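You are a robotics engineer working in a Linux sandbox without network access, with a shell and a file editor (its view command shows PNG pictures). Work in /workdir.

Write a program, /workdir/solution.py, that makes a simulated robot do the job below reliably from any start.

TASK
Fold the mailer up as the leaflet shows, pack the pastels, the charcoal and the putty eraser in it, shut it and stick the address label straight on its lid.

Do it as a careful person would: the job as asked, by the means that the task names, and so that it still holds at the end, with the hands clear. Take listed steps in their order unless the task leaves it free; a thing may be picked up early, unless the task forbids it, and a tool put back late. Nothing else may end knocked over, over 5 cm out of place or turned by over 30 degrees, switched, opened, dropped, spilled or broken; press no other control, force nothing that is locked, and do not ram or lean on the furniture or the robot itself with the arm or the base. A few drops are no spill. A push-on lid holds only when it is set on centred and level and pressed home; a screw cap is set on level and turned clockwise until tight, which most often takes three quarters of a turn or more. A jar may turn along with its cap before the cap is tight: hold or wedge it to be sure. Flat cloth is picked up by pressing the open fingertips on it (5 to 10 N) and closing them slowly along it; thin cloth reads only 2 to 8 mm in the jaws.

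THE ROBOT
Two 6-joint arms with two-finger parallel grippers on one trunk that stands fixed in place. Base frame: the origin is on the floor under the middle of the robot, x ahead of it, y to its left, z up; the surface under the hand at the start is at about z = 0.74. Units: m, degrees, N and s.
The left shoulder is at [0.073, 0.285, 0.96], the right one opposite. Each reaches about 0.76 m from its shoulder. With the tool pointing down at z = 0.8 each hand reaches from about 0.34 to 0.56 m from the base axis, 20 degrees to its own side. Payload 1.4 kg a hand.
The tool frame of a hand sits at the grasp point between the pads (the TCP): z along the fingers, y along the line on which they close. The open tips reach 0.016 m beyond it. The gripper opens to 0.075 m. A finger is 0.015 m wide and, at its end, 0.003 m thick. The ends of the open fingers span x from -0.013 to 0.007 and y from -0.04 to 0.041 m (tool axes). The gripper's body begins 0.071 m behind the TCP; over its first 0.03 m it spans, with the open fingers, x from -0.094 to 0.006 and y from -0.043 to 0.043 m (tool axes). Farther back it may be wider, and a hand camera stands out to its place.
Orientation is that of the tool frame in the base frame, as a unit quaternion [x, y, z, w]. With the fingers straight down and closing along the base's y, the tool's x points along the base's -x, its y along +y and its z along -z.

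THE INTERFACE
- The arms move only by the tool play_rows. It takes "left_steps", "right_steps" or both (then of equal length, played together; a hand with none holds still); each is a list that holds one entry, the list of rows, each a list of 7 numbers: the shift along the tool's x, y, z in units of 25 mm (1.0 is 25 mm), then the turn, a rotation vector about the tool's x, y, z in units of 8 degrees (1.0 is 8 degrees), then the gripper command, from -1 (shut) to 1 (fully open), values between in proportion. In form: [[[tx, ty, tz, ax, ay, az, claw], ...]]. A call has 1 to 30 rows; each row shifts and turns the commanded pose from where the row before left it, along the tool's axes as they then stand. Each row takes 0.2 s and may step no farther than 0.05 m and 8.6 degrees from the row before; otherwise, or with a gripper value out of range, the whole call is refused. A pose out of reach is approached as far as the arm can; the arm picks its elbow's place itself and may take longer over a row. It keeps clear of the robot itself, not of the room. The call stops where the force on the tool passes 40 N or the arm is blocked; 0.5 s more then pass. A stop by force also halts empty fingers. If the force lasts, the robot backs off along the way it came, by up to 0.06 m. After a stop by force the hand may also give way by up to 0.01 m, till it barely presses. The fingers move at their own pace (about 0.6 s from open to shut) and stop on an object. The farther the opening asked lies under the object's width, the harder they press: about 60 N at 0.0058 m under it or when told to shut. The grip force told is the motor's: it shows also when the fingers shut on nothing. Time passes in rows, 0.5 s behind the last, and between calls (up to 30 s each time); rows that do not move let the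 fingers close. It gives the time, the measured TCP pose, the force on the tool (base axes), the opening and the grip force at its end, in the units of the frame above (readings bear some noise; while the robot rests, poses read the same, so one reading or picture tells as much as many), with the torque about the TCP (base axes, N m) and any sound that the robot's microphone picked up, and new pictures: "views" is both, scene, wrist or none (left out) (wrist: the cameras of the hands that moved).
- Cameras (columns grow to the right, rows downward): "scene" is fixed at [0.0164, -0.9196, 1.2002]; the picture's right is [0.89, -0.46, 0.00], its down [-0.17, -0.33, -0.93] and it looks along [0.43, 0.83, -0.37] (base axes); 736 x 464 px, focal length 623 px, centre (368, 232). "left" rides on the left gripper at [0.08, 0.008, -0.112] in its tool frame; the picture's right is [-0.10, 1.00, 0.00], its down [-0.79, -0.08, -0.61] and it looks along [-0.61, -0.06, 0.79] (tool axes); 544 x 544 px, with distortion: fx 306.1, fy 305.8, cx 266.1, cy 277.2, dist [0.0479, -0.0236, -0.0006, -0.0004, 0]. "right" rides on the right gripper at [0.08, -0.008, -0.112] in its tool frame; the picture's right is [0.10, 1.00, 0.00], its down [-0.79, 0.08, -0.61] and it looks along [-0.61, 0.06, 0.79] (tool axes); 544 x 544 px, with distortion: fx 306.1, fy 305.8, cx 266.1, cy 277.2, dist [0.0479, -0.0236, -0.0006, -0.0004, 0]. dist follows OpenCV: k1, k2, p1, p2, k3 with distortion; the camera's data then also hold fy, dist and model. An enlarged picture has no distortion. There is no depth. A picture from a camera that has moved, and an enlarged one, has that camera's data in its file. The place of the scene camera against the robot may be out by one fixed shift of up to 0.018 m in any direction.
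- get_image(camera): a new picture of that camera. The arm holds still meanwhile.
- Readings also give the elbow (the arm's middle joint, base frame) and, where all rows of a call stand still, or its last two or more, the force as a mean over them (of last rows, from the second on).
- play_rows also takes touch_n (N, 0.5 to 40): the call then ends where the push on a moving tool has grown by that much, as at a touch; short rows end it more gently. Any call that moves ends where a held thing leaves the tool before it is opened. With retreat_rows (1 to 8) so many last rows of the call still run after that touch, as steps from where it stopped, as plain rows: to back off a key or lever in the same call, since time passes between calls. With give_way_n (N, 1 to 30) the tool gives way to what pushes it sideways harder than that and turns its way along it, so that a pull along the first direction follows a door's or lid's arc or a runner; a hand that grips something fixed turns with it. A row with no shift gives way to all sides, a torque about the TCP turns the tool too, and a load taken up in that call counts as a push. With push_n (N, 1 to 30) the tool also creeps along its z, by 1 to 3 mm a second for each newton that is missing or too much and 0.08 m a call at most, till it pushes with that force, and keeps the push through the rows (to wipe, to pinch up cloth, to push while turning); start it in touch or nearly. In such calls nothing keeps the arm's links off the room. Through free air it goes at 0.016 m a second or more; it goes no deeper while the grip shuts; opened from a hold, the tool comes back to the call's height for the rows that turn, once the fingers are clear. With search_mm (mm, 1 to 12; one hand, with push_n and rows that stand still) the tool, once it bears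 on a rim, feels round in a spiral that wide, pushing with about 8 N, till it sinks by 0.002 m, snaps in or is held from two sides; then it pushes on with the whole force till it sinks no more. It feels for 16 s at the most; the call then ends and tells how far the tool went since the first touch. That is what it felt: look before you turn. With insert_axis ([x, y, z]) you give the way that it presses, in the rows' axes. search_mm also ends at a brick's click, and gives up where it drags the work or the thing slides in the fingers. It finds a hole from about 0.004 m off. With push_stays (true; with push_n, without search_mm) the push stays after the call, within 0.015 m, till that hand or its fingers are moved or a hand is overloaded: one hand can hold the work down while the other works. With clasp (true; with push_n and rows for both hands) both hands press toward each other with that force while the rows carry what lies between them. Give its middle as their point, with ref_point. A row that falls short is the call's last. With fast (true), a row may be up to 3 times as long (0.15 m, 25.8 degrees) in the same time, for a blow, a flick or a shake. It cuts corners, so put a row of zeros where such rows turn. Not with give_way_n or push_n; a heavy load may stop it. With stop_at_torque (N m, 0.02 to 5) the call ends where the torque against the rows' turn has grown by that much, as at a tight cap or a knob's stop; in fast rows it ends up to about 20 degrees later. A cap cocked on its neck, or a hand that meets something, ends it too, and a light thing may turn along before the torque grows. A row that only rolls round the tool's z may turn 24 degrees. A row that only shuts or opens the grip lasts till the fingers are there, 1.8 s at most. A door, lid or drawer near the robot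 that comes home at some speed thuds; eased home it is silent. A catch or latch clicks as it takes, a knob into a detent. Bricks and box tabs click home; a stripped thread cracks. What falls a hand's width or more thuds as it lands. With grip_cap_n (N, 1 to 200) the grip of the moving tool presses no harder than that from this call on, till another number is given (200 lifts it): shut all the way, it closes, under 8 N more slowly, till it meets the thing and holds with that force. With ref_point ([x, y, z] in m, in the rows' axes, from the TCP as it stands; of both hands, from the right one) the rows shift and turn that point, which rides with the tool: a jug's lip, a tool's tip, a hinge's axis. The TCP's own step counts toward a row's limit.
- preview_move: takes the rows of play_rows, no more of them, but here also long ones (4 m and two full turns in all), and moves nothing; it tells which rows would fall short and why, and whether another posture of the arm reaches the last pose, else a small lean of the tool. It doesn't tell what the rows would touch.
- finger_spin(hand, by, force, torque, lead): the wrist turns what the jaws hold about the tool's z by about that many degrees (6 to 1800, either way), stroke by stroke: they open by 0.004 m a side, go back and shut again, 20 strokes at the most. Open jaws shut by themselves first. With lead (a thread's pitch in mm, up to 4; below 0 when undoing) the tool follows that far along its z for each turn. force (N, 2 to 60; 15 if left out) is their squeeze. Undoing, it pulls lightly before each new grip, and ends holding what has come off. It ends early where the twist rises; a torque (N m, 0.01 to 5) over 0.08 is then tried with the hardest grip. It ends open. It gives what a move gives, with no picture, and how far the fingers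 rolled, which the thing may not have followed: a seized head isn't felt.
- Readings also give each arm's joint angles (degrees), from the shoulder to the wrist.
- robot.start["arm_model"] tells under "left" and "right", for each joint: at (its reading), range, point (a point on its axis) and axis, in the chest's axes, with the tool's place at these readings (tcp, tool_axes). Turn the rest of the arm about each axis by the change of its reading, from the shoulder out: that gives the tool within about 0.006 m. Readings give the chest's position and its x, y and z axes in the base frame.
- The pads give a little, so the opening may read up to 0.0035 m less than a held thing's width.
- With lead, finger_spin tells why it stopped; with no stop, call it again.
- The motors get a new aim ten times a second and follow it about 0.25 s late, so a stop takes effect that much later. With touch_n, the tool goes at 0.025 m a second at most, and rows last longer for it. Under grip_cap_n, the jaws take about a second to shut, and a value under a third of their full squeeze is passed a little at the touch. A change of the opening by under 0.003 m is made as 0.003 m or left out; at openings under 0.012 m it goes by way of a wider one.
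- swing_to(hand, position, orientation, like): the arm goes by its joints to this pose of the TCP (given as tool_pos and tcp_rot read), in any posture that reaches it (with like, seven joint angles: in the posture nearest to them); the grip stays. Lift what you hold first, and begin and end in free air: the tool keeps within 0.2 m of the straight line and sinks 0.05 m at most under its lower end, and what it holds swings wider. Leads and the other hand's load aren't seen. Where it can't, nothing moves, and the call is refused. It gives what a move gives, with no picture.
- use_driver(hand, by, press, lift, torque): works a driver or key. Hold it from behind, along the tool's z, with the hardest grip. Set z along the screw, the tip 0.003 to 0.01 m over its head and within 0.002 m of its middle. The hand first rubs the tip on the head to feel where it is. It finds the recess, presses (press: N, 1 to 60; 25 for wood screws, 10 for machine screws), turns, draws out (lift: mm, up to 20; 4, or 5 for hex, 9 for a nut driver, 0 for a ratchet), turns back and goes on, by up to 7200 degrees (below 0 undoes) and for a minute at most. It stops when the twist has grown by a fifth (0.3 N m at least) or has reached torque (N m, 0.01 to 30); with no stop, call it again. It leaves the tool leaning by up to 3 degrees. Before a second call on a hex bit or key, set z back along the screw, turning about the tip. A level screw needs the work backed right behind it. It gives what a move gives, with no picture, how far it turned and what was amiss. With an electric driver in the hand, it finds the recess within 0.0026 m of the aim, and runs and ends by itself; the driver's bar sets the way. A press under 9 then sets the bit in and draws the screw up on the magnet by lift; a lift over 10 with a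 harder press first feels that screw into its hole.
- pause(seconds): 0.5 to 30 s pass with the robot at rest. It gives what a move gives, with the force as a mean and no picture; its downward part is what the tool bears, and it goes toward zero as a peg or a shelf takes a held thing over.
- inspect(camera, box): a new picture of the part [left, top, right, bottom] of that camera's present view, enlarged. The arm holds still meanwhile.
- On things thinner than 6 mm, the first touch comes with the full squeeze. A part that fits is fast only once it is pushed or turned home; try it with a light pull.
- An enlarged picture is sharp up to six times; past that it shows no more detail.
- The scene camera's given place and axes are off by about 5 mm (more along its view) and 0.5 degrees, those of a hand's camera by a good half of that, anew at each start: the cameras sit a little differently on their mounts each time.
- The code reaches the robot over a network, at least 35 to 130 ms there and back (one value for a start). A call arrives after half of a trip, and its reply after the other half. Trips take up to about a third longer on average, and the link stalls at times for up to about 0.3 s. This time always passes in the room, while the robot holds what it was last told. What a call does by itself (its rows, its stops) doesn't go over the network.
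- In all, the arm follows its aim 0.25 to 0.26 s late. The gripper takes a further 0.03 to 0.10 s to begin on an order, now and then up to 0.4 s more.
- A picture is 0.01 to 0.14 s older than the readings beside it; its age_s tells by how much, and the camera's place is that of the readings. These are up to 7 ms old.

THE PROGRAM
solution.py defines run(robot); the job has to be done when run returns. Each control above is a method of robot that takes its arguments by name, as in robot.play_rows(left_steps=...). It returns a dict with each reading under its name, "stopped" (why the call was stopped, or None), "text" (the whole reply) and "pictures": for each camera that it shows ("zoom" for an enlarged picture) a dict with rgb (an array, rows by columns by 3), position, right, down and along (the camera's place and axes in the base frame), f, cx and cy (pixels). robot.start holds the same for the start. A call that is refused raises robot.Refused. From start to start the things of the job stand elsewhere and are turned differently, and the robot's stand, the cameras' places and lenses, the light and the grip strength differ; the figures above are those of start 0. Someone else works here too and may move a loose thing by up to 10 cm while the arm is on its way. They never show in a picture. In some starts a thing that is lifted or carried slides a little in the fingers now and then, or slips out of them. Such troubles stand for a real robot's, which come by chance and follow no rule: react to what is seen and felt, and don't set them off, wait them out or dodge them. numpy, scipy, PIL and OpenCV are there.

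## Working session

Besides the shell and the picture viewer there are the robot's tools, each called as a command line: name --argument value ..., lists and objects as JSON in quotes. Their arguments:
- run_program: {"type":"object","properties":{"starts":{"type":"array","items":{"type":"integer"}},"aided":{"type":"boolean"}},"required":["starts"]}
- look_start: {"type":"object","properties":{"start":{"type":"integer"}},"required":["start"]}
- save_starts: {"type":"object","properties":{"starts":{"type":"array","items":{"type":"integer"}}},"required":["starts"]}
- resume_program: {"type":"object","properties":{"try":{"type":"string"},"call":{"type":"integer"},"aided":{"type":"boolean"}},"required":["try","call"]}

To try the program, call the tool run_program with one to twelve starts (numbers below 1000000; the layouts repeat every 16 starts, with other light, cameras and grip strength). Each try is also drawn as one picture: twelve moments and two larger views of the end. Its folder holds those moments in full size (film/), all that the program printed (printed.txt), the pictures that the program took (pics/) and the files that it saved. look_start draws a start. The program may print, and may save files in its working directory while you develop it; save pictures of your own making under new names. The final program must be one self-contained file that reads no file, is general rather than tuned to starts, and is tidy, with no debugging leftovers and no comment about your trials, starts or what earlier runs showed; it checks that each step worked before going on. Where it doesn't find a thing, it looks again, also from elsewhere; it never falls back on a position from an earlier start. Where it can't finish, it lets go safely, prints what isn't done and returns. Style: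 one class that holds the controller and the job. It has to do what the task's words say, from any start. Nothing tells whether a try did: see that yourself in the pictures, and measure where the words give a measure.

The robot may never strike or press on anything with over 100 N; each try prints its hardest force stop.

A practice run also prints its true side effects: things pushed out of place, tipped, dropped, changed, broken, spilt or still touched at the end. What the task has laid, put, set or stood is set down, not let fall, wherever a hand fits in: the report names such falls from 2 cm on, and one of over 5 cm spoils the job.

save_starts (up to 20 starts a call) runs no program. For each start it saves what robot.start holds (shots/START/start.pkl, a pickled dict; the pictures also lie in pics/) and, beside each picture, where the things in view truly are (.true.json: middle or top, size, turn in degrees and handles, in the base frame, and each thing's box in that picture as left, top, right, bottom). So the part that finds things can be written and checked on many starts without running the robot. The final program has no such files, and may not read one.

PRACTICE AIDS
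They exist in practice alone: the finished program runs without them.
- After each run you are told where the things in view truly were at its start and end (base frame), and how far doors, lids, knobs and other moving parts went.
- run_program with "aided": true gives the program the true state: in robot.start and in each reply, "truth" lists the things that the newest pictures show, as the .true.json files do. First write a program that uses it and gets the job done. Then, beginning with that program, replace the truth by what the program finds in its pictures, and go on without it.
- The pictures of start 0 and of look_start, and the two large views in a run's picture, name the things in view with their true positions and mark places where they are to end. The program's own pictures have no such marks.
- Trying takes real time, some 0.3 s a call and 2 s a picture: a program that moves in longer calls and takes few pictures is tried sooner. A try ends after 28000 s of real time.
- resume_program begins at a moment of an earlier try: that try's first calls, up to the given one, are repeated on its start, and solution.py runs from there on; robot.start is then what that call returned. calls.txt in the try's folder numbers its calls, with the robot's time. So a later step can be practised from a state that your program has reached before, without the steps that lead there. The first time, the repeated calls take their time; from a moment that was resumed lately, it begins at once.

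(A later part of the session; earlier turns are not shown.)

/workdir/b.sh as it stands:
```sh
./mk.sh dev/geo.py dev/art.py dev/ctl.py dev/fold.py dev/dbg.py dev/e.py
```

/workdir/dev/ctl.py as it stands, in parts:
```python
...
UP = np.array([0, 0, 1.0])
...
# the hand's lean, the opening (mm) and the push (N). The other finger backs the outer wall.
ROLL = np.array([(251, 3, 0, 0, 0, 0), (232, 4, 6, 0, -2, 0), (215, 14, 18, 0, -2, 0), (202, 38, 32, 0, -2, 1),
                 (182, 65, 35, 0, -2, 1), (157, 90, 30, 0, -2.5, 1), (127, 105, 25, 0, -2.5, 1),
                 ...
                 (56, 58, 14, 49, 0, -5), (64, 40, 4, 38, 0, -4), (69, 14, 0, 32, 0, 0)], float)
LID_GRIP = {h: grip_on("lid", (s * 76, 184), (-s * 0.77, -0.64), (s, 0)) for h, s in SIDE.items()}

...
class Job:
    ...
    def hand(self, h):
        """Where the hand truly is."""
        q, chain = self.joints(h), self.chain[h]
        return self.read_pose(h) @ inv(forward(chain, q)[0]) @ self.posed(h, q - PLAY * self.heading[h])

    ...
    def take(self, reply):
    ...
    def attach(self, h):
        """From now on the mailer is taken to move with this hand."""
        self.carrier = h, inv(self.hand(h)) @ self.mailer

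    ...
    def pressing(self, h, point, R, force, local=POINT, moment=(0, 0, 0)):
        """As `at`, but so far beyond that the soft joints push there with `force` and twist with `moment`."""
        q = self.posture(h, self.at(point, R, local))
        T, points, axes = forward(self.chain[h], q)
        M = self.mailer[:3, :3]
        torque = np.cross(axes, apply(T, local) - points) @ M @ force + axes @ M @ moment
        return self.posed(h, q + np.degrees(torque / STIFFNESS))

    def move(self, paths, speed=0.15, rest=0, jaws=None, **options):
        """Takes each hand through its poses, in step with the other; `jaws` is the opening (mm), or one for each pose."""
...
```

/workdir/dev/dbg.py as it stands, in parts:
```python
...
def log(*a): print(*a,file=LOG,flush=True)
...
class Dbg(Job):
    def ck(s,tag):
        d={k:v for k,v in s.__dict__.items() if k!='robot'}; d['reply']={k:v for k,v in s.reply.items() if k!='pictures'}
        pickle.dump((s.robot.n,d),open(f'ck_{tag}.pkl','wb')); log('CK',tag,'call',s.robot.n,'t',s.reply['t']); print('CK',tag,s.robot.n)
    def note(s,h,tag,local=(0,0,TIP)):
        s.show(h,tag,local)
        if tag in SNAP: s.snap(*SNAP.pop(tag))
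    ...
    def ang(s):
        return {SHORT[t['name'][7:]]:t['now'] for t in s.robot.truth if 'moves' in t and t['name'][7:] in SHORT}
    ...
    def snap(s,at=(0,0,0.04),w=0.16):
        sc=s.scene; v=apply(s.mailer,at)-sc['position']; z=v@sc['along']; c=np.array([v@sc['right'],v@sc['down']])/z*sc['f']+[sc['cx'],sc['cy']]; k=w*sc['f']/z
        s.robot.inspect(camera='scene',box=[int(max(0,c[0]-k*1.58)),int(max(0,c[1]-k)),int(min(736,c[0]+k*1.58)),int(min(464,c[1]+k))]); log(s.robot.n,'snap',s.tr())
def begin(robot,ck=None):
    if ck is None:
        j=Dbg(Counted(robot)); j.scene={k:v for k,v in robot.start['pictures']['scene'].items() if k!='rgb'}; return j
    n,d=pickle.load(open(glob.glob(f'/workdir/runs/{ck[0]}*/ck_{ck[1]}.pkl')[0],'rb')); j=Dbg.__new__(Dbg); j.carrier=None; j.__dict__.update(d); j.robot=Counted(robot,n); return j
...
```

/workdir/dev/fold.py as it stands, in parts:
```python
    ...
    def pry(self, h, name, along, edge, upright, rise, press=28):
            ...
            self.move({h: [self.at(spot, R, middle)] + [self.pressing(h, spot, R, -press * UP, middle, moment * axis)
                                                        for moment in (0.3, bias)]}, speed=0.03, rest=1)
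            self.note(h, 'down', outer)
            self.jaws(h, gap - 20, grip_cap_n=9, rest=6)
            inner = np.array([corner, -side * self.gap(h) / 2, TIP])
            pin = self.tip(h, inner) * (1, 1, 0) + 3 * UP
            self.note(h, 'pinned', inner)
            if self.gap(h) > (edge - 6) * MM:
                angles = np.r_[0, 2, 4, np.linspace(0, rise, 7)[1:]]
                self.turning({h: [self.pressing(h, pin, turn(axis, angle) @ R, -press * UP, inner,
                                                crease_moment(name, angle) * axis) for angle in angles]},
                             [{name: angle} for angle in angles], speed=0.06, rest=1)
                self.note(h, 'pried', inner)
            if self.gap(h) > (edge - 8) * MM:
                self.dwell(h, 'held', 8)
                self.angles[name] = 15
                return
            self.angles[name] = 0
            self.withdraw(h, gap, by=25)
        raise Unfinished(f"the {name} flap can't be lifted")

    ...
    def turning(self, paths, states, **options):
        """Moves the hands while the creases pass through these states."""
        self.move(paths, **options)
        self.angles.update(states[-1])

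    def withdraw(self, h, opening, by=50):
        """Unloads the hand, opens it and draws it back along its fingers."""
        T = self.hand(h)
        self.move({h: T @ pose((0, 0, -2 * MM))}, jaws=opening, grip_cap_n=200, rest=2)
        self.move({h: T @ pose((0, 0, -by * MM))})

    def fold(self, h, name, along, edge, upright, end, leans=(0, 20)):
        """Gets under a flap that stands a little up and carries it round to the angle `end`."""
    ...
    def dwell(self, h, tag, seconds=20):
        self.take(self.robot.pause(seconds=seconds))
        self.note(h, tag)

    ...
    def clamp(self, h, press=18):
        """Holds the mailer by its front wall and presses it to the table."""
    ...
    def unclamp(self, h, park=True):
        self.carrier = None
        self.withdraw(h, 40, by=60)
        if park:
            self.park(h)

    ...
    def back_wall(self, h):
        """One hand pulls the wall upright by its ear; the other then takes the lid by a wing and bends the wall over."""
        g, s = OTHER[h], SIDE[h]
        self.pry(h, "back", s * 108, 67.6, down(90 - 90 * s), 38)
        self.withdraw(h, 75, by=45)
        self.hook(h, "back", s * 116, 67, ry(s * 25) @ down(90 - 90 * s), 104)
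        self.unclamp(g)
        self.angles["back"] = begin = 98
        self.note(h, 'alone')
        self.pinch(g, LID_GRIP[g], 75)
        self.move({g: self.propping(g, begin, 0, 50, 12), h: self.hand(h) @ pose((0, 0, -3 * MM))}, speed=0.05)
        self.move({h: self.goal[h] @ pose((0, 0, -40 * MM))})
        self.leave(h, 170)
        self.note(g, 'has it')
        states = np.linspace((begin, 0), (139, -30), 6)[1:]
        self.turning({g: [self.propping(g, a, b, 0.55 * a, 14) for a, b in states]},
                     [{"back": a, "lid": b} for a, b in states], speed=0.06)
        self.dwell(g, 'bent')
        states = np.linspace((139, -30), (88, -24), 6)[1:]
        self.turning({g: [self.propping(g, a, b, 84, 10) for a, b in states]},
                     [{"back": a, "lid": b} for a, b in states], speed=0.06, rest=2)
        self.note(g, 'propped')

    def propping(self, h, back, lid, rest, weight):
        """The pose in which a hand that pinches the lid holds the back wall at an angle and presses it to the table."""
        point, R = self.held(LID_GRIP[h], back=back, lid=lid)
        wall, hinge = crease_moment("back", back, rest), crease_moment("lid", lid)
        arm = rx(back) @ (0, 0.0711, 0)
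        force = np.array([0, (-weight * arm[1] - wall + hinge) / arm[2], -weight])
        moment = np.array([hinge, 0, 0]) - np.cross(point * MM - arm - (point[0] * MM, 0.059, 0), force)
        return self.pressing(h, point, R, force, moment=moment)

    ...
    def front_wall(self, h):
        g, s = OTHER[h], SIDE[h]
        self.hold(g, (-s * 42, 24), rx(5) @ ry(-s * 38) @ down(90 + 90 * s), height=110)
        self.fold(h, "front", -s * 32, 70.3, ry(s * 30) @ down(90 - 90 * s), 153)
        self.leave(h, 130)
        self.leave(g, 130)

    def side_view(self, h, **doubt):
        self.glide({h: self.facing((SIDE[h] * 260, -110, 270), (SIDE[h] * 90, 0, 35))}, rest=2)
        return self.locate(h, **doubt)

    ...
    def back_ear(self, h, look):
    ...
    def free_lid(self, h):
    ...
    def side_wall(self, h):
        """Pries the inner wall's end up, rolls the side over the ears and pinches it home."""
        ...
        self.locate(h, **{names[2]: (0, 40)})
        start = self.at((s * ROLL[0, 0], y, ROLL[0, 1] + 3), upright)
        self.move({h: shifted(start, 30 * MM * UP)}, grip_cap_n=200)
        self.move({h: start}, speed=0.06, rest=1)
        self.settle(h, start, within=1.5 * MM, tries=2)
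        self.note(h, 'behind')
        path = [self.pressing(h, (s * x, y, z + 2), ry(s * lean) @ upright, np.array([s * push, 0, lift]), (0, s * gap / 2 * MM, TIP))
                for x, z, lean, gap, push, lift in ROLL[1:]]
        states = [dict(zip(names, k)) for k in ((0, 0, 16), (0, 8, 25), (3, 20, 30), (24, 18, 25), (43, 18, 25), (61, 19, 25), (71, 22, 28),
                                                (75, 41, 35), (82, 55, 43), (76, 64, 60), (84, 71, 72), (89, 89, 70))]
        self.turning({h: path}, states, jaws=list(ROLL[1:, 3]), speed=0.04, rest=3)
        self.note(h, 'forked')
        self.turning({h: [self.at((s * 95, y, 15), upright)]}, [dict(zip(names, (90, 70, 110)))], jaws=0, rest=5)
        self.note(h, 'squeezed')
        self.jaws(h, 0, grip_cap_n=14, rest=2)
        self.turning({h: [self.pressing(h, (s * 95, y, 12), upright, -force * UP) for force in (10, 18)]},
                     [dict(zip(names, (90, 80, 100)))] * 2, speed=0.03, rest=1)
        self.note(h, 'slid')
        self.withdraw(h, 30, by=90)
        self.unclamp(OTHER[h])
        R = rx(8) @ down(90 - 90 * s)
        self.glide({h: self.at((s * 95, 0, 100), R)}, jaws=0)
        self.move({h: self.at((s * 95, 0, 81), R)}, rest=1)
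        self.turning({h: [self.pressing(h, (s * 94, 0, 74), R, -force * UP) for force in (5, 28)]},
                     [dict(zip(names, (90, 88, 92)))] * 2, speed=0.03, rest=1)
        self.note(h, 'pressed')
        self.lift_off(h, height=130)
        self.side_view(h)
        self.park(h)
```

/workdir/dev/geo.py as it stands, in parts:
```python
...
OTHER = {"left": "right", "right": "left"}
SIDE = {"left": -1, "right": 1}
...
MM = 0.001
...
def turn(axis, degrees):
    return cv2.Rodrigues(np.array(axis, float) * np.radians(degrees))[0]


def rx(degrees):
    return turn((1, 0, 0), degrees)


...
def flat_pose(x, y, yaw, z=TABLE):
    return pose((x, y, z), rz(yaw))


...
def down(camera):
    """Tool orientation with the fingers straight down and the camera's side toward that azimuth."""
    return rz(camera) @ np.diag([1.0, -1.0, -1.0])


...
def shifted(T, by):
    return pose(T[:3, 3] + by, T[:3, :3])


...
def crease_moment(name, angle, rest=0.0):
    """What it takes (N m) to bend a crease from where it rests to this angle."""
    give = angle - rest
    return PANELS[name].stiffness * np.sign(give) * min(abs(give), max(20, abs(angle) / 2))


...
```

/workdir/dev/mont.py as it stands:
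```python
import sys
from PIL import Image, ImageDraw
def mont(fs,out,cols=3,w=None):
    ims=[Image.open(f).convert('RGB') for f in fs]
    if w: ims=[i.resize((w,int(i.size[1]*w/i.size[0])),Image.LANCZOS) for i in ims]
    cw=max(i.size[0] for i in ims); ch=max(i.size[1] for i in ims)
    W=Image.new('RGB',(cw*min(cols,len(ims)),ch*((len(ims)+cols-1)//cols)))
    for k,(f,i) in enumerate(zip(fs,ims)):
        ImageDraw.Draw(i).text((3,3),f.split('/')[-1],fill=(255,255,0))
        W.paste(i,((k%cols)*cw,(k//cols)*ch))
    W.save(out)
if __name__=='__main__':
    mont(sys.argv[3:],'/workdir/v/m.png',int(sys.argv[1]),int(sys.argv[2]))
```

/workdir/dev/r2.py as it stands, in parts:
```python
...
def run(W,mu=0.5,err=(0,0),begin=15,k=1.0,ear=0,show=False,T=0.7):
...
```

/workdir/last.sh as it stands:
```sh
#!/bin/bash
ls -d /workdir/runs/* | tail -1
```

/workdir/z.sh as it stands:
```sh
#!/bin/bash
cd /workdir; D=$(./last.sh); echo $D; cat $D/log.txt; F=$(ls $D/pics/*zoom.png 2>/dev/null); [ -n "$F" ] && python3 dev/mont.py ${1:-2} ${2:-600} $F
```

View /workdir/v/m.png

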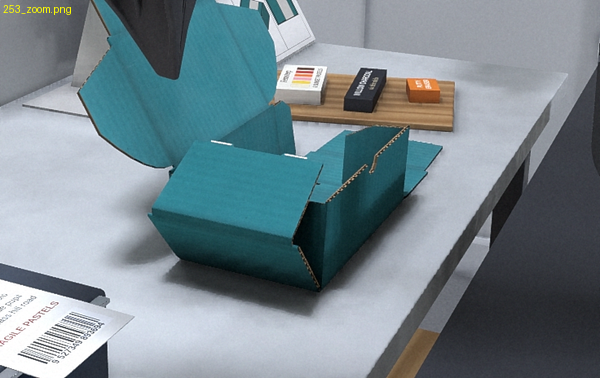

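```bash
cd /workdir && cat dev/r2.py dev/r3.py; grep -E " st[0-9]+ " runs/046*/log.txt
```

```text
import mujoco, numpy as np, sys
def model(mu,ear):
    def fing(s):
        pts=[(0,0),(2,0),(5,24),(8.2,36),(20.6,66),(26,80),(0,80)]
        out=''
        for k,hull in enumerate(([pts[0],pts[1],pts[2],(0,24)],[(0,24),pts[2],pts[3],(0,36)],[(0,36),pts[3],pts[4],pts[5],pts[6]])):
            out+=f'<mesh name="f{s}{k}" vertex="'+' '.join(f'{s*x/1e3} {y} {z/1e3}' for x,z in hull for y in(-.007,.007))+'"/>'
        return out
    g=lambda s:''.join(f'<geom type="mesh" mesh="f{s}{k}" contype="2" conaffinity="1" friction="{mu}" priority="1" mass="0.03"/>' for k in range(3))
    box=lambda L,n:f'<geom name="{n}" type="box" size="{L/2} .056 .0015" pos="{L/2} 0 0" mass="{L*.06}" contype="1" conaffinity="6"/>'
    j=lambda n,r:f'<joint name="{n}" axis="0 -1 0" damping="0.004" armature="1e-5" frictionloss="0.004" range="{r}"/>'
    return mujoco.MjModel.from_xml_string(f'''<mujoco><option timestep="0.001" cone="elliptic" impratio="5" integrator="implicitfast" noslip_iterations="2"/><default><geom solref="0.004 1" friction="0.4"/></default><asset>{fing(1)}{fing(-1)}</asset><worldbody>
    <geom type="plane" size="1 1 .1" contype="4" conaffinity="3"/><geom type="box" size=".095 .06 .0015" pos="0 0 .0015" contype="4" conaffinity="3"/>
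    <geom type="box" size=".0015 .05 .031" pos=".095 0 .036" contype="4" conaffinity="3"/>
    <body pos=".0983 0 .0015">{j('o','-5 95')}{box(.071,'o')}<body pos=".071 0 0">{j('t','-20 100')}{box(.0067,'t')}<body pos=".0067 0 0">{j('i','-20 100')}{box(.068,'i')}</body></body></body>
    <body gravcomp="1"><joint type="slide" axis="1 0 0" damping="30" frictionloss="1" armature="1"/><joint type="slide" axis="0 0 1" damping="80" frictionloss="1.5" armature="1"/><joint axis="0 1 0" damping="3" armature=".05"/><inertial pos="0 0 0" mass=".1" diaginertia="1e-4 1e-4 1e-4"/>
    <body gravcomp="1"><joint type="slide" axis="-1 0 0" damping="100" armature="1"/>{g(-1)}</body><body gravcomp="1"><joint type="slide" axis="1 0 0" damping="100" armature="1"/>{g(1)}</body></body></worldbody></mujoco>''')
def run(W,mu=0.5,err=(0,0),begin=15,k=1.0,ear=0,show=False,T=0.7):
    "W rows: B tip x,z, lean, gap, Fx, Fz (feed-forward)"
    m=model(mu,ear); d=mujoco.MjData(m); K=k*0.058*np.array([.118,.112,.112]); rest=np.array([0,0,begin],float); top=np.array([0,0,2.2*begin]); d.qpos[2]=np.radians(begin)
    def cmd(w):
        a=np.radians(w[2]); return np.array([(w[0]+err[0]+w[3]/2*np.cos(a)+w[4]/.3)/1e3,(w[1]+err[1]-w[3]/2*np.sin(a)+w[5]/1.5)/1e3,a,w[3]/2e3,w[3]/2e3])
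    d.qpos[3:]=cmd(W[0]); S=np.array([300,1500,100,2e4,2e4]); out=[]; deep=99
    for a,b in zip(W,W[1:]):
        n=int(T*1000)
        for i in range(n+250):
            if i%10==0: c=cmd(a+(b-a)*min(1,i/n))
            th=np.degrees(d.qpos[:3]); rest=np.maximum(rest,0.6*(th-12))
            d.qfrc_applied[:3]=-K*(th-rest); d.qfrc_applied[3:]=S*(c-d.qpos[3:]); d.qfrc_applied[6:]=np.clip(d.qfrc_applied[6:],-40,40); mujoco.mj_step(m,d)
        q=d.qpos; an=q[5]; B=np.array([q[3]-q[6]*np.cos(an),q[4]+q[6]*np.sin(an)])*1e3; loc=(d.xmat[3].reshape(3,3).T@(np.array([B[0],0,B[1]])/1e3-d.xpos[3]))*1e3
        F=S[:2]*(c[:2]-q[3:5]); out.append([*th,68-loc[0],-loc[2]-1.5,*B,*F])
        if show: print('  o%.0f t%.0f i%.0f depth%.0f off%.0f  B %.0f,%.0f F %.1f,%.1f'%tuple(out[-1]),b[:4])
    return np.array(out)
def tipat(o,t,i,depth,off=2):
    a=np.radians(np.cumsum([o,t,i])); p=np.array([98.3,1.5])+sum(L*np.array([np.cos(x),np.sin(x)]) for L,x in zip((71,6.7,68-depth),a))
    return p+(1.5+off)*np.array([np.sin(a[2]),-np.cos(a[2])])
exec(open('/workdir/dev/r2.py').read())
np.set_printoptions(precision=0,suppress=True,linewidth=200)
W=np.array([(251,3,0,0,0,0),(232,4,6,0,-2,0),(215,14,18,0,-2,0),(202,38,32,0,-2,1),(182,65,35,0,-2,1),(157,90,30,0,-2.5,1),(127,105,25,0,-2.5,1),
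 (102,106,25,20,-2.5,-1),(80,94,25,66,-1.5,-4),(62,77,25,58,-1,-5),(56,58,14,49,0,-5),(64,40,4,38,0,-4),(78,28,0,23,0,-2),(92,25,0,4,0,0)],float)
run(W,show=True)
for kw in (dict(mu=0.3),dict(mu=1.0),dict(err=(6,0)),dict(err=(-6,0)),dict(err=(0,4)),dict(err=(0,-4)),dict(k=1.4),dict(k=0.7),dict(begin=9),dict(begin=9,mu=0.3,err=(4,1))):
    r=run(W,**kw); print(kw,'depth',r[:,3],'end',r[-1,:3],'omin',r[6:,0].min().round())
198 st0 l p -246.1,-7.6,5.3 d 20,-1,1 F -5,1,2 g0 
199 st1 l p -240.3,-7.6,11.0 d 31,-1,6 F -10,0,2 g0 innerL=24
200 st2 l p -203.7,-4.4,43.1 d 7,-5,0 F -3,-0,2 g0 M(0.366,0.045,0.742,-89.0,t0) innerL=47 outerL=1 topL=12
201 st3 l p -186.2,-6.5,66.8 d 9,-3,4 F -2,0,-3 g0 innerL=46 outerL=17
202 st4 l p -153.6,-8.3,97.1 d 3,-1,-1 F -2,1,-3 g0 innerL=43 outerL=42 topL=10
203 st5 l p -122.6,-9.5,109.9 d 3,1,1 F -1,1,-3 g0 innerL=39 outerL=62 topL=8
204 st6 l p -107.0,-12.2,107.8 d 0,2,-3 F -3,-3,2 g20 innerL=41 outerL=74
205 st7 l p -111.4,-12.9,82.1 d -2,1,-4 F -1,0,4 g66 innerL=42 outerL=88 topL=9
206 st8 l p -94.3,-12.6,64.9 d -0,-0,-4 F -2,1,4 g58 innerL=52 outerL=91 topL=42
207 st9 l p -82.4,-10.5,54.3 d -5,-2,-5 F -2,-3,2 g49 innerL=54 outerL=89 topL=63
208 st10 l p -82.1,-10.0,42.9 d -5,-2,-5 F -2,-3,2 g39 fearL=92 innerL=66 outerL=87 topL=73
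```

```bash
cd /workdir
python3 - <<'EOF'
s=open('dev/fold.py').read()
a=s.index("        states = np.linspace((begin, 0), (139, -30), 6)[1:]"); b=s.index("    def propping(")
s=s[:a]+'''        self.ck('has')
        states = np.linspace((begin, 0), (146, -46), 7)[1:]
        self.turning({g: [self.propping(g, a, b, 0.55 * a, 14) for a, b in states]},
                     [{"back": a, "lid": b} for a, b in states], speed=0.06)
        self.dwell(g, 'bent', 30)
        self.dwell(g, 'bent', 30)
        states = np.linspace((146, -46), (96, -28), 6)[1:]
        self.turning({g: [self.propping(g, a, b, 88, 8) for a, b in states]},
                     [{"back": a, "lid": b} for a, b in states], speed=0.06, rest=2)
        self.note(g, 'propped')

'''+s[b:]
open('dev/fold.py','w').write(s)
EOF
cat > dev/e.py <<'EOF'
def exp(robot):
    j=begin(robot,('041_start13','fears')); j.robot.truth=robot.start['truth']
    j.home=flat_pose(0.367,0.04,-90); h,g='left','right'
    j.back_wall(h); j.attach(g); j.ck('back')
    j.side_view(h,back=(50,115),lid=(-50,30))
    j.move({g:j.hand(g)},jaws=75,rest=3); j.note(g,'open')
    j.free_lid(g)
    for t in (1,10,30,30):
        j.take(j.robot.pause(seconds=t)); j.snap(); log(t,j.ang()['back'],j.ang()['lid'],j.ang().get('front'))
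EOF
./b.sh
```

```text
built
```

resume_program --try "041_start13" --call 115 --aided true

```text
start 13: the program ran to its end; ended at 549 s after 60 calls; force stops 0; side effects: none; picture: runs/054_start13/film.png
truly, at the start (base frame, m): mailer middle [0.376, 0.023, 0.741], turned -99.0 degrees; pastels middle [0.502, -0.299, 0.757], turned -73.0 degrees; mailer inside top [0.38, 0.023, 0.743], turned -99.0 degrees; charcoal middle [0.429, -0.317, 0.756], turned -79.0 degrees; putty eraser middle [0.369, -0.342, 0.756], turned -68.0 degrees; label middle [0.398, 0.38, 0.815], turned -90.0 degrees; mailer front wall middle [0.283, 0.038, 0.741], turned to 0.0 degrees (shut 90.0, open 0.0); mailer right inner wall middle [0.343, -0.185, 0.741], turned to 0.0 degrees (shut 90.0, open 0.0); mailer right wall top middle [0.349, -0.147, 0.741], turned to 0.0 degrees (shut 90.0, open 0.0); mailer left front ear middle [0.303, 0.158, 0.741], turned to -0.0 degrees (shut 90.0, open 0.0); mailer right outer wall middle [0.355, -0.109, 0.741], turned to -0.0 degrees (shut 90.0, open 0.0); mailer right front ear middle [0.265, -0.082, 0.741], turned to -0.0 degrees (shut 90.0, open 0.0); picking board middle [0.439, -0.315, 0.744], turned -76.0 degrees; mailer left outer wall middle [0.397, 0.156, 0.741], turned to -0.0 degrees (shut 90.0, open 0.0); mailer right back ear middle [0.449, -0.111, 0.741], turned to 0.0 degrees (shut 90.0, open 0.0); mailer left wall top middle [0.403, 0.194, 0.741], turned to 0.0 degrees (shut 90.0, open 0.0)
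truly, at the end (base frame, m): mailer middle [0.35, 0.044, 0.741], turned -91.0 degrees; pastels middle [0.502, -0.299, 0.757], turned -73.0 degrees; mailer inside top [0.354, 0.044, 0.743], turned -91.0 degrees; charcoal middle [0.429, -0.317, 0.756], turned -79.0 degrees; putty eraser middle [0.369, -0.342, 0.756], turned -68.0 degrees; label middle [0.398, 0.38, 0.815], turned -90.0 degrees; mailer left lid wing middle [0.454, 0.156, 0.859], turned to -0.9 degrees (shut 90.0, open 0.0); mailer left front ear middle [0.317, 0.134, 0.776], turned to 103.1 degrees (shut 90.0, open 0.0); mailer left back ear middle [0.421, 0.164, 0.775], turned to -13.5 degrees (shut 90.0, open 0.0); mailer left wall top middle [0.352, 0.217, 0.742], turned to 0.3 degrees (shut 90.0, open 0.0); mailer left outer wall middle [0.352, 0.178, 0.742], turned to 0.0 degrees (shut 90.0, open 0.0); mailer left inner wall middle [0.353, 0.255, 0.742], turned to 0.2 degrees (shut 90.0, open 0.0); mailer lid middle [0.452, 0.043, 0.859], turned to -27.3 degrees (shut 90.0, open 0.0); mailer front wall middle [0.29, 0.045, 0.777], turned to 88.6 degrees (shut 90.0, open 0.0); mailer tuck flap middle [0.503, 0.042, 0.932], turned to -0.0 degrees (shut 90.0, open 0.0); mailer back wall middle [0.414, 0.043, 0.777], turned to 82.2 degrees (shut 90.0, open 0.0)
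truly, parts that move: mailer front wall turns from 90 (shut) to 0 (open) degrees: 0 at the start, 0 to 89.2 on the way, 88.6 at the end; mailer right inner wall turns from 90 (shut) to 0 (open) degrees: 0 at the start, 0 to 0 on the way, -0 at the end; mailer right wall top turns from 90 (shut) to 0 (open) degrees: 0 at the start, 0 to 0.1 on the way, 0.1 at the end; mailer left front ear turns from 90 (shut) to 0 (open) degrees: -0 at the start, -0 to 105.3 on the way, 103.1 at the end; mailer right outer wall turns from 90 (shut) to 0 (open) degrees: -0 at the start, -0 to -0 on the way, -0 at the end; mailer right front ear turns from 90 (shut) to 0 (open) degrees: -0 at the start, -0 to 98.6 on the way, 98.5 at the end; mailer left outer wall turns from 90 (shut) to 0 (open) degrees: -0 at the start, -0 to 0.7 on the way, 0 at the end; mailer right back ear turns from 90 (shut) to 0 (open) degrees: 0 at the start, -27.8 to 0 on the way, -13.5 at the end
CK has 157
CK back 161
```

```bash
cd /workdir && ./z.sh 2 600
```

```text
/workdir/runs/054_start13
118 SEE l 0.87/122 mv 0.5,1.9,0.2 err 0,6,-0 
123 down l p -106.7,128.7,-3.7 d 13,17,-14 F -1,-7,25 g73 M(0.366,0.043,0.741,-90.0,t0) 
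124 pinned l p -106.3,58.0,-1.0 d 11,17,-18 F 1,-1,24 g69 
125 pried l p -108.7,50.5,-5.7 d 3,-36,-22 F -0,-2,24 g54 M(0.367,0.043,0.741,-90.0,t0) back=7 bearL=1
129 SEE l 0.50/148 mv 2.7,-3.3,-0.1 err 4,3,-1 back=0(7)
134 down l p -107.5,129.0,-3.8 d 18,13,-16 F -2,-3,24 g73 M(0.366,0.044,0.741,-89.0,t0) back=3
135 pinned l p -107.3,57.0,-1.3 d 17,14,-18 F 1,2,23 g68 back=5
136 pried l p -109.7,53.3,-3.2 d 4,-39,-24 F 2,2,24 g64 M(0.365,0.044,0.741,-89.0,t0) back=42 bearL=-0
137 held l p -109.6,81.4,16.3 d 3,-36,-29 F 0,3,23 g64 
142 SEE l 0.84/253 mv 0.8,-1.4,0.3 err 2,5,-0 back=13
146 behind l p -118.5,128.6,7.0 d 3,2,-4 F 0,-0,2 g0 M(0.364,0.045,0.741,-89.0,t0) back=13 lid=-2
147 hooked l p -119.0,51.0,57.6 d -13,-49,-57 F -3,1,18 g0 back=100 bearL=8
150 alone l p -119.7,52.0,58.5 d -13,-50,-58 F -3,-1,17 g0 M(0.364,0.045,0.743,-89.0,t1) 
152 astride r p 76.7,40.0,125.2 d -1,2,0 F 0,-0,2 g75 
153 pinched r p 77.3,41.3,123.8 d -1,0,1 F 1,-4,1 g2 
157 has it r p 77.2,27.8,117.5 d 16,-28,-19 F 2,1,11 g2 M(0.36,0.047,0.741,-89.0,t0) back=104 lid=-9
CK has call 157 t 396.1
159 bent r p 79.6,-22.5,86.3 d 20,-25,-22 F 3,1,12 g2 M(0.353,0.044,0.741,-89.0,t0) back=148 bearR=-28 lid=-51
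160 bent r p 79.6,-22.4,86.2 d 20,-25,-22 F 2,-0,13 g2 
161 propped r p 78.8,61.2,117.0 d 8,-0,-8 F -1,-5,4 g2 M(0.351,0.046,0.741,-89.0,t0) back=93 bearR=-14 lid=-28 wingR=1
CK back call 161 t 463.0
163 SEE l 0.76/274 mv -2.0,-16.0,-0.7 err 1,2,-1 back=92 lid=-27
164 open r p 80.7,78.0,119.2 d 2,-1,-2 F 0,1,1 g75 back=83 wingL=-1
166 freed r p 172.7,76.4,151.2 d 3,4,2 F 0,6,0 g75 M(0.35,0.044,0.741,-91.0,t0) lid=-27
169 snap back=82 bearL=-14
1 82.2 -27.3 88.6
171 snap 
10 82.2 -27.3 88.6
173 snap 
30 82.2 -27.3 88.6
175 snap 
30 82.2 -27.3 88.6
```

```bash
cd /workdir
cat > dev/r3.py <<'EOF'
exec(open('/workdir/dev/r2.py').read())
np.set_printoptions(precision=0,suppress=True,linewidth=200)
W=np.array([(251,3,0,0,0,0),(244,3,3,0,-2.5,0),(235,18,12,0,-3,1),(220,33,24,0,-3,1),(202,46,32,0,-2.5,1),(182,67,35,0,-2,1),(157,90,30,0,-2.5,1),(127,105,25,0,-2.5,1),
 (102,106,25,20,-2.5,-1),(80,94,25,66,-1.5,-4),(62,77,25,58,-1,-5),(56,58,14,49,0,-5),(64,40,4,38,0,-4),(69,14,0,32,0,0)],float)
run(W,mu=1,show=True)
for kw in (dict(mu=0.5),dict(mu=.7),dict(mu=1,err=(6,0)),dict(mu=1,err=(-6,0)),dict(mu=1,err=(0,4)),dict(mu=1,err=(0,-3)),dict(mu=1,k=1.4),dict(mu=1,begin=11),dict(begin=12,mu=0.7,err=(5,2))):
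    r=run(W,**kw); print(kw,'depth',r[:,3],'end',r[-1,:3],'Fx',np.abs(r[:,7]).max().round())
EOF
python3 dev/r3.py
```

```text
  o0 t-0 i15 depth1 off15  B 245,3 F -2.8,0.0 [244.   3.   3.   0.]
  o0 t6 i21 depth6 off13  B 237,18 F -3.7,0.9 [235.  18.  12.   0.]
  o0 t14 i28 depth12 off9  B 225,33 F -4.4,0.3 [220.  33.  24.   0.]
  o7 t20 i30 depth24 off5  B 205,46 F -3.3,0.6 [202.  46.  32.   0.]
  o18 t23 i30 depth25 off2  B 188,67 F -3.8,0.5 [182.  67.  35.   0.]
  o34 t28 i32 depth25 off2  B 160,90 F -3.4,0.3 [157.  90.  30.   0.]
  o53 t28 i31 depth26 off1  B 129,105 F -3.1,0.5 [127. 105.  25.   0.]
  o65 t31 i32 depth26 off1  B 104,107 F -3.2,-2.8 [102. 106.  25.  20.]
  o70 t46 i38 depth26 off-0  B 83,94 F -2.5,-4.2 [80. 94. 25. 66.]
  o76 t57 i46 depth26 off-0  B 68,77 F -2.9,-5.3 [62. 77. 25. 58.]
  o81 t68 i54 depth26 off-0  B 64,59 F -2.5,-6.8 [56. 58. 14. 49.]
  o85 t78 i64 depth24 off-0  B 67,43 F -0.8,-8.3 [64. 40.  4. 38.]
  o88 t79 i80 depth8 off-0  B 70,19 F -0.3,-7.1 [69. 14.  0. 32.]
{'mu': 0.5} depth [ 1.  6. 20. 31. 34. 34. 34. 34. 35. 35. 19. 21.  7.] end [88. 81. 79.] Fx 4.0
{'mu': 0.7} depth [ 1.  6. 13. 26. 30. 30. 31. 31. 31. 31. 20. 22.  7.] end [88. 79. 80.] Fx 4.0
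{'mu': 1, 'err': (6, 0)} depth [ 1.  6. 11. 18. 20. 20. 21. 21. 21. 21. 21. 24.  8.] end [88. 81. 79.] Fx 4.0
{'mu': 1, 'err': (-6, 0)} depth [ 1.  7. 12. 24. 25. 25. 26. 26. 26. 26. 26. 23. 22.] end [89. 71. 78.] Fx 6.0
{'mu': 1, 'err': (0, 4)} depth [ 0.  4.  8. 22. 23. 23. 23. 24. 24. 24. 24. 26. 29.] end [84. 63. 81.] Fx 5.0
{'mu': 1, 'err': (0, -3)} depth [ 1.  8. 14. 24. 25. 25. 26. 26. 26. 26. 26. 21.  5.] end [88. 80. 80.] Fx 4.0
{'mu': 1, 'k': 1.4} depth [ 1.  6. 11. 21. 23. 23. 23. 24. 24. 24. 24. 24. 21.] end [86. 72. 80.] Fx 5.0
{'mu': 1, 'begin': 11} depth [-1.  3.  7. 24. 25. 25. 26. 26. 26. 26. 26. 24.  8.] end [88. 79. 80.] Fx 6.0
{'begin': 12, 'mu': 0.7, 'err': (5, 2)} depth [-1.  3.  6. 23. 26. 27. 27. 28. 28. 28. 26. 25. 10.] end [88. 85. 74.] Fx 4.0
```

```bash
cd /workdir && python3 - <<'EOF'
s=open('dev/ctl.py').read()
a=s.index("ROLL = np.array"); b=s.index("LID_GRIP =")
s=s[:a]+'''ROLL = np.array([(251, 3, 0, 0, 0, 0), (244, 3, 3, 0, -2.5, 0), (235, 16, 12, 0, -3, 1), (220, 31, 24, 0, -3, 1),
                 (202, 45, 32, 0, -2.5, 1), (182, 66, 35, 0, -2, 1), (157, 90, 30, 0, -2.5, 1), (127, 105, 25, 0, -2.5, 1),
                 (102, 106, 25, 20, -2.5, -1), (80, 94, 25, 66, -1.5, -4), (62, 77, 25, 58, -1, -5),
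                 (56, 58, 14, 49, 0, -5), (64, 40, 4, 38, 0, -4), (69, 14, 0, 32, 0, 0)], float)
'''+s[b:]
open('dev/ctl.py','w').write(s)
s=open('dev/fold.py').read()
s=s.replace("((0, 0, 16), (0, 8, 25), (3, 20, 30), (24, 18, 25)","((0, 0, 16), (0, 6, 21), (0, 14, 28), (7, 20, 30), (24, 18, 25)")
s=s.replace("""        self.withdraw(h, 30, by=90)
        self.unclamp(OTHER[h])
        R = rx(8)""","""        self.withdraw(h, 30, by=90)

    def press_side(self, h):
        s, names = SIDE[h], [part + h[0].upper() for part in ("outer", "top", "inner")]
        R = rx(8)""")
s=s.replace("        self.ck('has')\n","").replace("(146, -46), 7)","(140, -34), 6)").replace("np.linspace((146, -46), (96, -28), 6)","np.linspace((140, -34), (92, -24), 6)")
s=s.replace("""        self.dwell(g, 'bent', 30)
        self.dwell(g, 'bent', 30)
""","""        self.dwell(g, 'bent')
""").replace("self.propping(g, a, b, 88, 8)","self.propping(g, a, b, 82, 12)")
s=s.replace('''                angles = np.r_[0, 2, 4, np.linspace(0, rise, 7)[1:]]
                self.turning({h: [self.pressing(h, pin, turn(axis, angle) @ R, -press * UP, inner,
                                                crease_moment(name, angle) * axis) for angle in angles]},
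                             [{name: angle} for angle in angles], speed=0.06, rest=1)
''','''                for angles, squeeze in (((0, 2, 4, 8), 9), (np.linspace(8, rise, 7), 13)):
                    self.turning({h: [self.pressing(h, pin, turn(axis, angle) @ R, -press * UP, inner,
                                                    crease_moment(name, angle) * axis) for angle in angles]},
                                 [{name: angle} for angle in angles], speed=0.06, rest=1, grip_cap_n=squeeze)
''')
s=s.replace("down(90 - 90 * s), 153)","down(90 - 90 * s), 156)")
open('dev/fold.py','w').write(s)
EOF
cat > dev/e.py <<'EOF'
def exp(robot):
    j=begin(robot,('052_start13','bear')); j.robot.truth=robot.start['truth']
    h,g='left','right'
    j.move({g:shifted(j.goal[g],-4*MM*UP)}); j.note(g,'firm')
    STEP.extend([0,0,2])
    j.side_wall(h); j.ck('rolled'); j.press_side(h); j.snap(); j.ck('side')
    if j.ang().get('topL',90)<75: return
    j.free_lid(g); j.side_view(h,back=(50,115),lid=(-40,30)); j.clamp(h); j.back_ear(g,j.side_view); j.ck('bear2')
    j.side_wall(g); j.unclamp(h); j.press_side(g); j.snap(); j.ck('tray')
EOF
./b.sh
```

```text
built
```

resume_program --try "052_start13" --call 164 --aided true

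```text
start 13: the program ran to its end; ended at 672 s after 100 calls; force stops 0; side effects: none; picture: runs/055_start13/film.png
truly, at the start (base frame, m): mailer middle [0.376, 0.023, 0.741], turned -99.0 degrees; pastels middle [0.502, -0.299, 0.757], turned -73.0 degrees; mailer inside top [0.38, 0.023, 0.743], turned -99.0 degrees; charcoal middle [0.429, -0.317, 0.756], turned -79.0 degrees; putty eraser middle [0.369, -0.342, 0.756], turned -68.0 degrees; label middle [0.398, 0.38, 0.815], turned -90.0 degrees; mailer front wall middle [0.283, 0.038, 0.741], turned to 0.0 degrees (shut 90.0, open 0.0); mailer right inner wall middle [0.343, -0.185, 0.741], turned to 0.0 degrees (shut 90.0, open 0.0); mailer right wall top middle [0.349, -0.147, 0.741], turned to 0.0 degrees (shut 90.0, open 0.0); mailer left front ear middle [0.303, 0.158, 0.741], turned to -0.0 degrees (shut 90.0, open 0.0); mailer right outer wall middle [0.355, -0.109, 0.741], turned to -0.0 degrees (shut 90.0, open 0.0); mailer right front ear middle [0.265, -0.082, 0.741], turned to -0.0 degrees (shut 90.0, open 0.0); picking board middle [0.439, -0.315, 0.744], turned -76.0 degrees; mailer left outer wall middle [0.397, 0.156, 0.741], turned to -0.0 degrees (shut 90.0, open 0.0); mailer right back ear middle [0.449, -0.111, 0.741], turned to 0.0 degrees (shut 90.0, open 0.0); mailer left wall top middle [0.403, 0.194, 0.741], turned to 0.0 degrees (shut 90.0, open 0.0)
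truly, at the end (base frame, m): mailer middle [0.363, 0.047, 0.741], turned -88.0 degrees; pastels middle [0.502, -0.299, 0.757], turned -73.0 degrees; mailer inside top [0.367, 0.047, 0.743], turned -88.0 degrees; charcoal middle [0.429, -0.317, 0.756], turned -79.0 degrees; putty eraser middle [0.369, -0.342, 0.756], turned -68.0 degrees; label middle [0.398, 0.38, 0.815], turned -90.0 degrees; label feeder middle [0.424, 0.379, 0.777], turned -90.0 degrees; mailer left lid wing middle [0.442, 0.162, 0.866], turned to -1.1 degrees (shut 90.0, open 0.0); mailer left wall top middle [0.361, 0.142, 0.813], turned to 84.4 degrees (shut 90.0, open 0.0); picking board middle [0.439, -0.315, 0.744], turned -76.0 degrees; mailer left outer wall middle [0.361, 0.145, 0.777], turned to 89.6 degrees (shut 90.0, open 0.0); mailer left front ear middle [0.328, 0.141, 0.776], turned to 89.9 degrees (shut 90.0, open 0.0); mailer left inner wall middle [0.361, 0.138, 0.778], turned to 95.0 degrees (shut 90.0, open 0.0); mailer right lid wing middle [0.447, -0.065, 0.866], turned to 1.3 degrees (shut 90.0, open 0.0); folded orange t-shirt middle [0.422, 0.585, 0.771], turned -89.0 degrees; mailer tuck flap middle [0.478, 0.05, 0.948], turned to 0.0 degrees (shut 90.0, open 0.0)
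truly, parts that move: mailer front wall turns from 90 (shut) to 0 (open) degrees: 0 at the start, 0 to 89.2 on the way, 89.2 at the end; mailer right inner wall turns from 90 (shut) to 0 (open) degrees: 0 at the start, 0 to 106.8 on the way, 91.7 at the end; mailer right wall top turns from 90 (shut) to 0 (open) degrees: 0 at the start, -0.8 to 98.1 on the way, 87.7 at the end; mailer left front ear turns from 90 (shut) to 0 (open) degrees: -0 at the start, -0 to 103.3 on the way, 89.9 at the end; mailer right outer wall turns from 90 (shut) to 0 (open) degrees: -0 at the start, -0 to 89.9 on the way, 89.6 at the end; mailer right front ear turns from 90 (shut) to 0 (open) degrees: -0 at the start, -0 to 107.8 on the way, 89.5 at the end; mailer left outer wall turns from 90 (shut) to 0 (open) degrees: -0 at the start, -0.2 to 90.4 on the way, 89.6 at the end; mailer right back ear turns from 90 (shut) to 0 (open) degrees: 0 at the start, -10.1 to 151.5 on the way, 89.5 at the end
CK rolled 196
CK side 204
CK bear2 226
CK tray 264
```

```bash
cd /workdir && ./z.sh 2 500
```

```text
/workdir/runs/055_start13
165 firm r p 80.9,86.9,114.8 d 10,2,-16 F -0,4,10 g2 M(0.35,0.044,0.742,-89.0,t0) 
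168 SEE l 0.85/125 mv -1.0,6.5,-0.2 err 0,6,-0 
172 down l p -249.3,-11.6,-1.7 d -22,-17,-3 F -0,-2,24 g74 M(0.35,0.044,0.742,-90.0,t0) back=92 lid=-32
173 pinned l p -176.2,-11.1,-0.2 d -23,-18,-11 F 2,-2,22 g70 M(0.35,0.044,0.741,-90.0,t0) 
175 pried l p -172.6,-13.1,-0.5 d 28,-6,-20 F -3,-2,28 g64 back=92 innerL=40 lid=-32
176 held l p -198.9,-7.1,22.5 d 25,-7,-24 F -3,-2,28 g64 
180 SEE l 0.91/194 mv -1.4,-4.0,-0.2 err -2,2,-1 innerL=14
184 behind l p -250.5,-5.6,5.8 d 4,1,-2 F -1,-3,0 g0 M(0.349,0.043,0.742,-90.0,t0) innerL=16 topL=-1
185 st0 l p -237.4,-6.8,17.3 d 12,-2,3 F -2,0,-2 g0 innerL=23 topL=1
186 st1 l p -202.2,-6.0,49.4 d 7,-3,1 F -1,-1,1 g0 innerL=46 outerL=3 topL=12
187 st2 l p -154.1,-6.5,94.5 d 4,-3,1 F -1,0,-3 g0 innerL=45 outerL=39
188 st3 l p -107.4,-9.4,108.5 d 1,-0,-3 F -2,0,3 g20 M(0.349,0.043,0.741,-90.0,t0) innerL=41 outerL=72 topL=9
189 st4 l p -95.8,-11.8,65.9 d 2,-1,-4 F -2,0,4 g60 front=88 innerL=53 outerL=90 topL=40
190 st5 l p -82.8,-8.1,42.1 d -4,-3,-4 F -1,-2,2 g38 fearL=92 innerL=69 outerL=87 topL=72
191 st6 l p -82.7,-9.7,16.8 d -2,2,-1 F -1,-4,2 g32 bearL=92 fearL=91 innerL=74 outerL=89 topL=87
191 forked l p -82.7,-9.7,16.8 d -2,2,-1 F -1,-4,2 g32 
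192 squeezed l p -92.0,-10.1,16.2 d -3,2,-1 F 3,2,4 g8 bearL=90 fearL=90 innerL=108 outerL=90 topL=72
194 slid l p -93.6,-9.8,11.4 d -9,-12,-8 F 3,-1,18 g9 innerL=102 topL=78
CK rolled call 196 t 515.3
   # 199 play_rows  heard: click, click
199 pressed l p -97.5,-4.9,70.4 d 13,-11,-13 F -2,-2,25 g0 innerL=95 topL=84
202 SEE l 0.79/251 mv 4.6,-0.3,0.4 err 3,2,-1 topL=88(84)
204 snap M(0.349,0.043,0.742,-90.0,t0) 
CK side call 204 t 529.9
206 freed r p 169.9,84.5,148.1 d 3,5,1 F 0,6,0 g75 M(0.349,0.043,0.741,-90.0,t0) lid=-23
209 SEE l 0.77/257 mv -0.0,0.5,-0.1 err 3,2,-1 topL=88(84) fearL=100(90) bearL=95(90) front=81(88) back=91 lid=-24
211 astride l p -47.5,-67.6,46.4 d 2,1,1 F -1,0,2 g45 
212 pinched l p -46.3,-60.2,47.3 d 1,0,0 F -1,-4,0 g2 M(0.346,0.043,0.742,-90.0,t0) back=91
214 clamped l p -49.3,-60.7,44.9 d -12,-6,-7 F 3,1,13 g2 M(0.362,0.044,0.742,-89.0,t0) front=89
216 SEE r 0.91/270 mv -3.8,-1.4,0.2 err 0,4,-1 topL=78(84) fearL=100(90) bearL=95(90) bearR=-10
218 behind r p 131.9,87.8,38.7 d -3,3,1 F -0,-3,2 g0 
219 miss -13 r p 63.9,39.6,50.7 d -3,7,3 F 2,-4,2 g0 back=90 bearR=151
220 bent r p 64.0,40.1,50.7 d -3,7,3 F 3,-4,2 g0 
222 let go r p 148.8,12.2,67.9 d -1,-7,1 F -2,3,-1 g0 bearR=91
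225 SEE r 0.93/264 mv 0.9,-0.3,0.6 err 1,4,-0 topL=73(84) fearL=100(90) bearL=95(90) bearR=90
CK bear2 call 226 t 592.3
229 SEE r 0.97/121 mv -0.2,1.8,0.1 err 1,5,-0 topL=73(84) fearL=100(90) bearL=95(90)
234 down r p 249.9,-17.7,-5.1 d 26,-17,-3 F 0,-0,25 g74 
235 pinned r p 179.3,-16.5,-4.1 d 26,-19,-11 F 1,-2,26 g68 
237 pried r p 175.0,-13.8,-1.8 d -28,-10,-23 F 2,2,27 g64 innerR=40
238 held r p 200.3,-8.2,21.1 d -24,-11,-27 F 3,2,27 g64 
242 SEE r 0.97/184 mv 0.6,-1.3,0.2 err 1,3,0 innerR=14 topL=73(84) fearL=100(90) bearL=95(90)
246 behind r p 251.2,-6.2,6.1 d -1,-2,2 F -1,2,-0 g0 M(0.363,0.044,0.742,-89.0,t0) back=89 innerR=16 topR=-1
248 forked r p 81.8,-8.5,17.0 d 4,1,-1 F 0,-1,3 g32 M(0.363,0.046,0.742,-88.0,t0) bearR=90 fearR=90 innerR=60 outerR=89 topR=98
249 squeezed r p 92.5,-8.3,16.1 d 3,0,-1 F -3,2,7 g8 M(0.363,0.047,0.742,-88.0,t0) innerR=107 outerR=90 topR=73
   # 251 play_rows  heard: click, click
251 slid r p 93.9,-9.4,9.0 d 12,-15,-9 F -2,-1,18 g9 M(0.363,0.047,0.741,-88.0,t0) innerR=100 topR=81
259 pressed r p 97.7,-4.9,68.1 d -8,-16,-15 F 2,-0,25 g0 M(0.363,0.047,0.742,-88.0,t0) innerR=92 lid=-21 topR=88
262 SEE r 0.89/218 mv -1.3,1.7,-0.2 err 1,5,-1 fearR=99(90)
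264 snap M(0.363,0.047,0.741,-88.0,t0) 
CK tray call 264 t 671.8
```

```bash
cd /workdir
ls runs | tail -3
```

```text
053_start13
054_start13
055_start13
```

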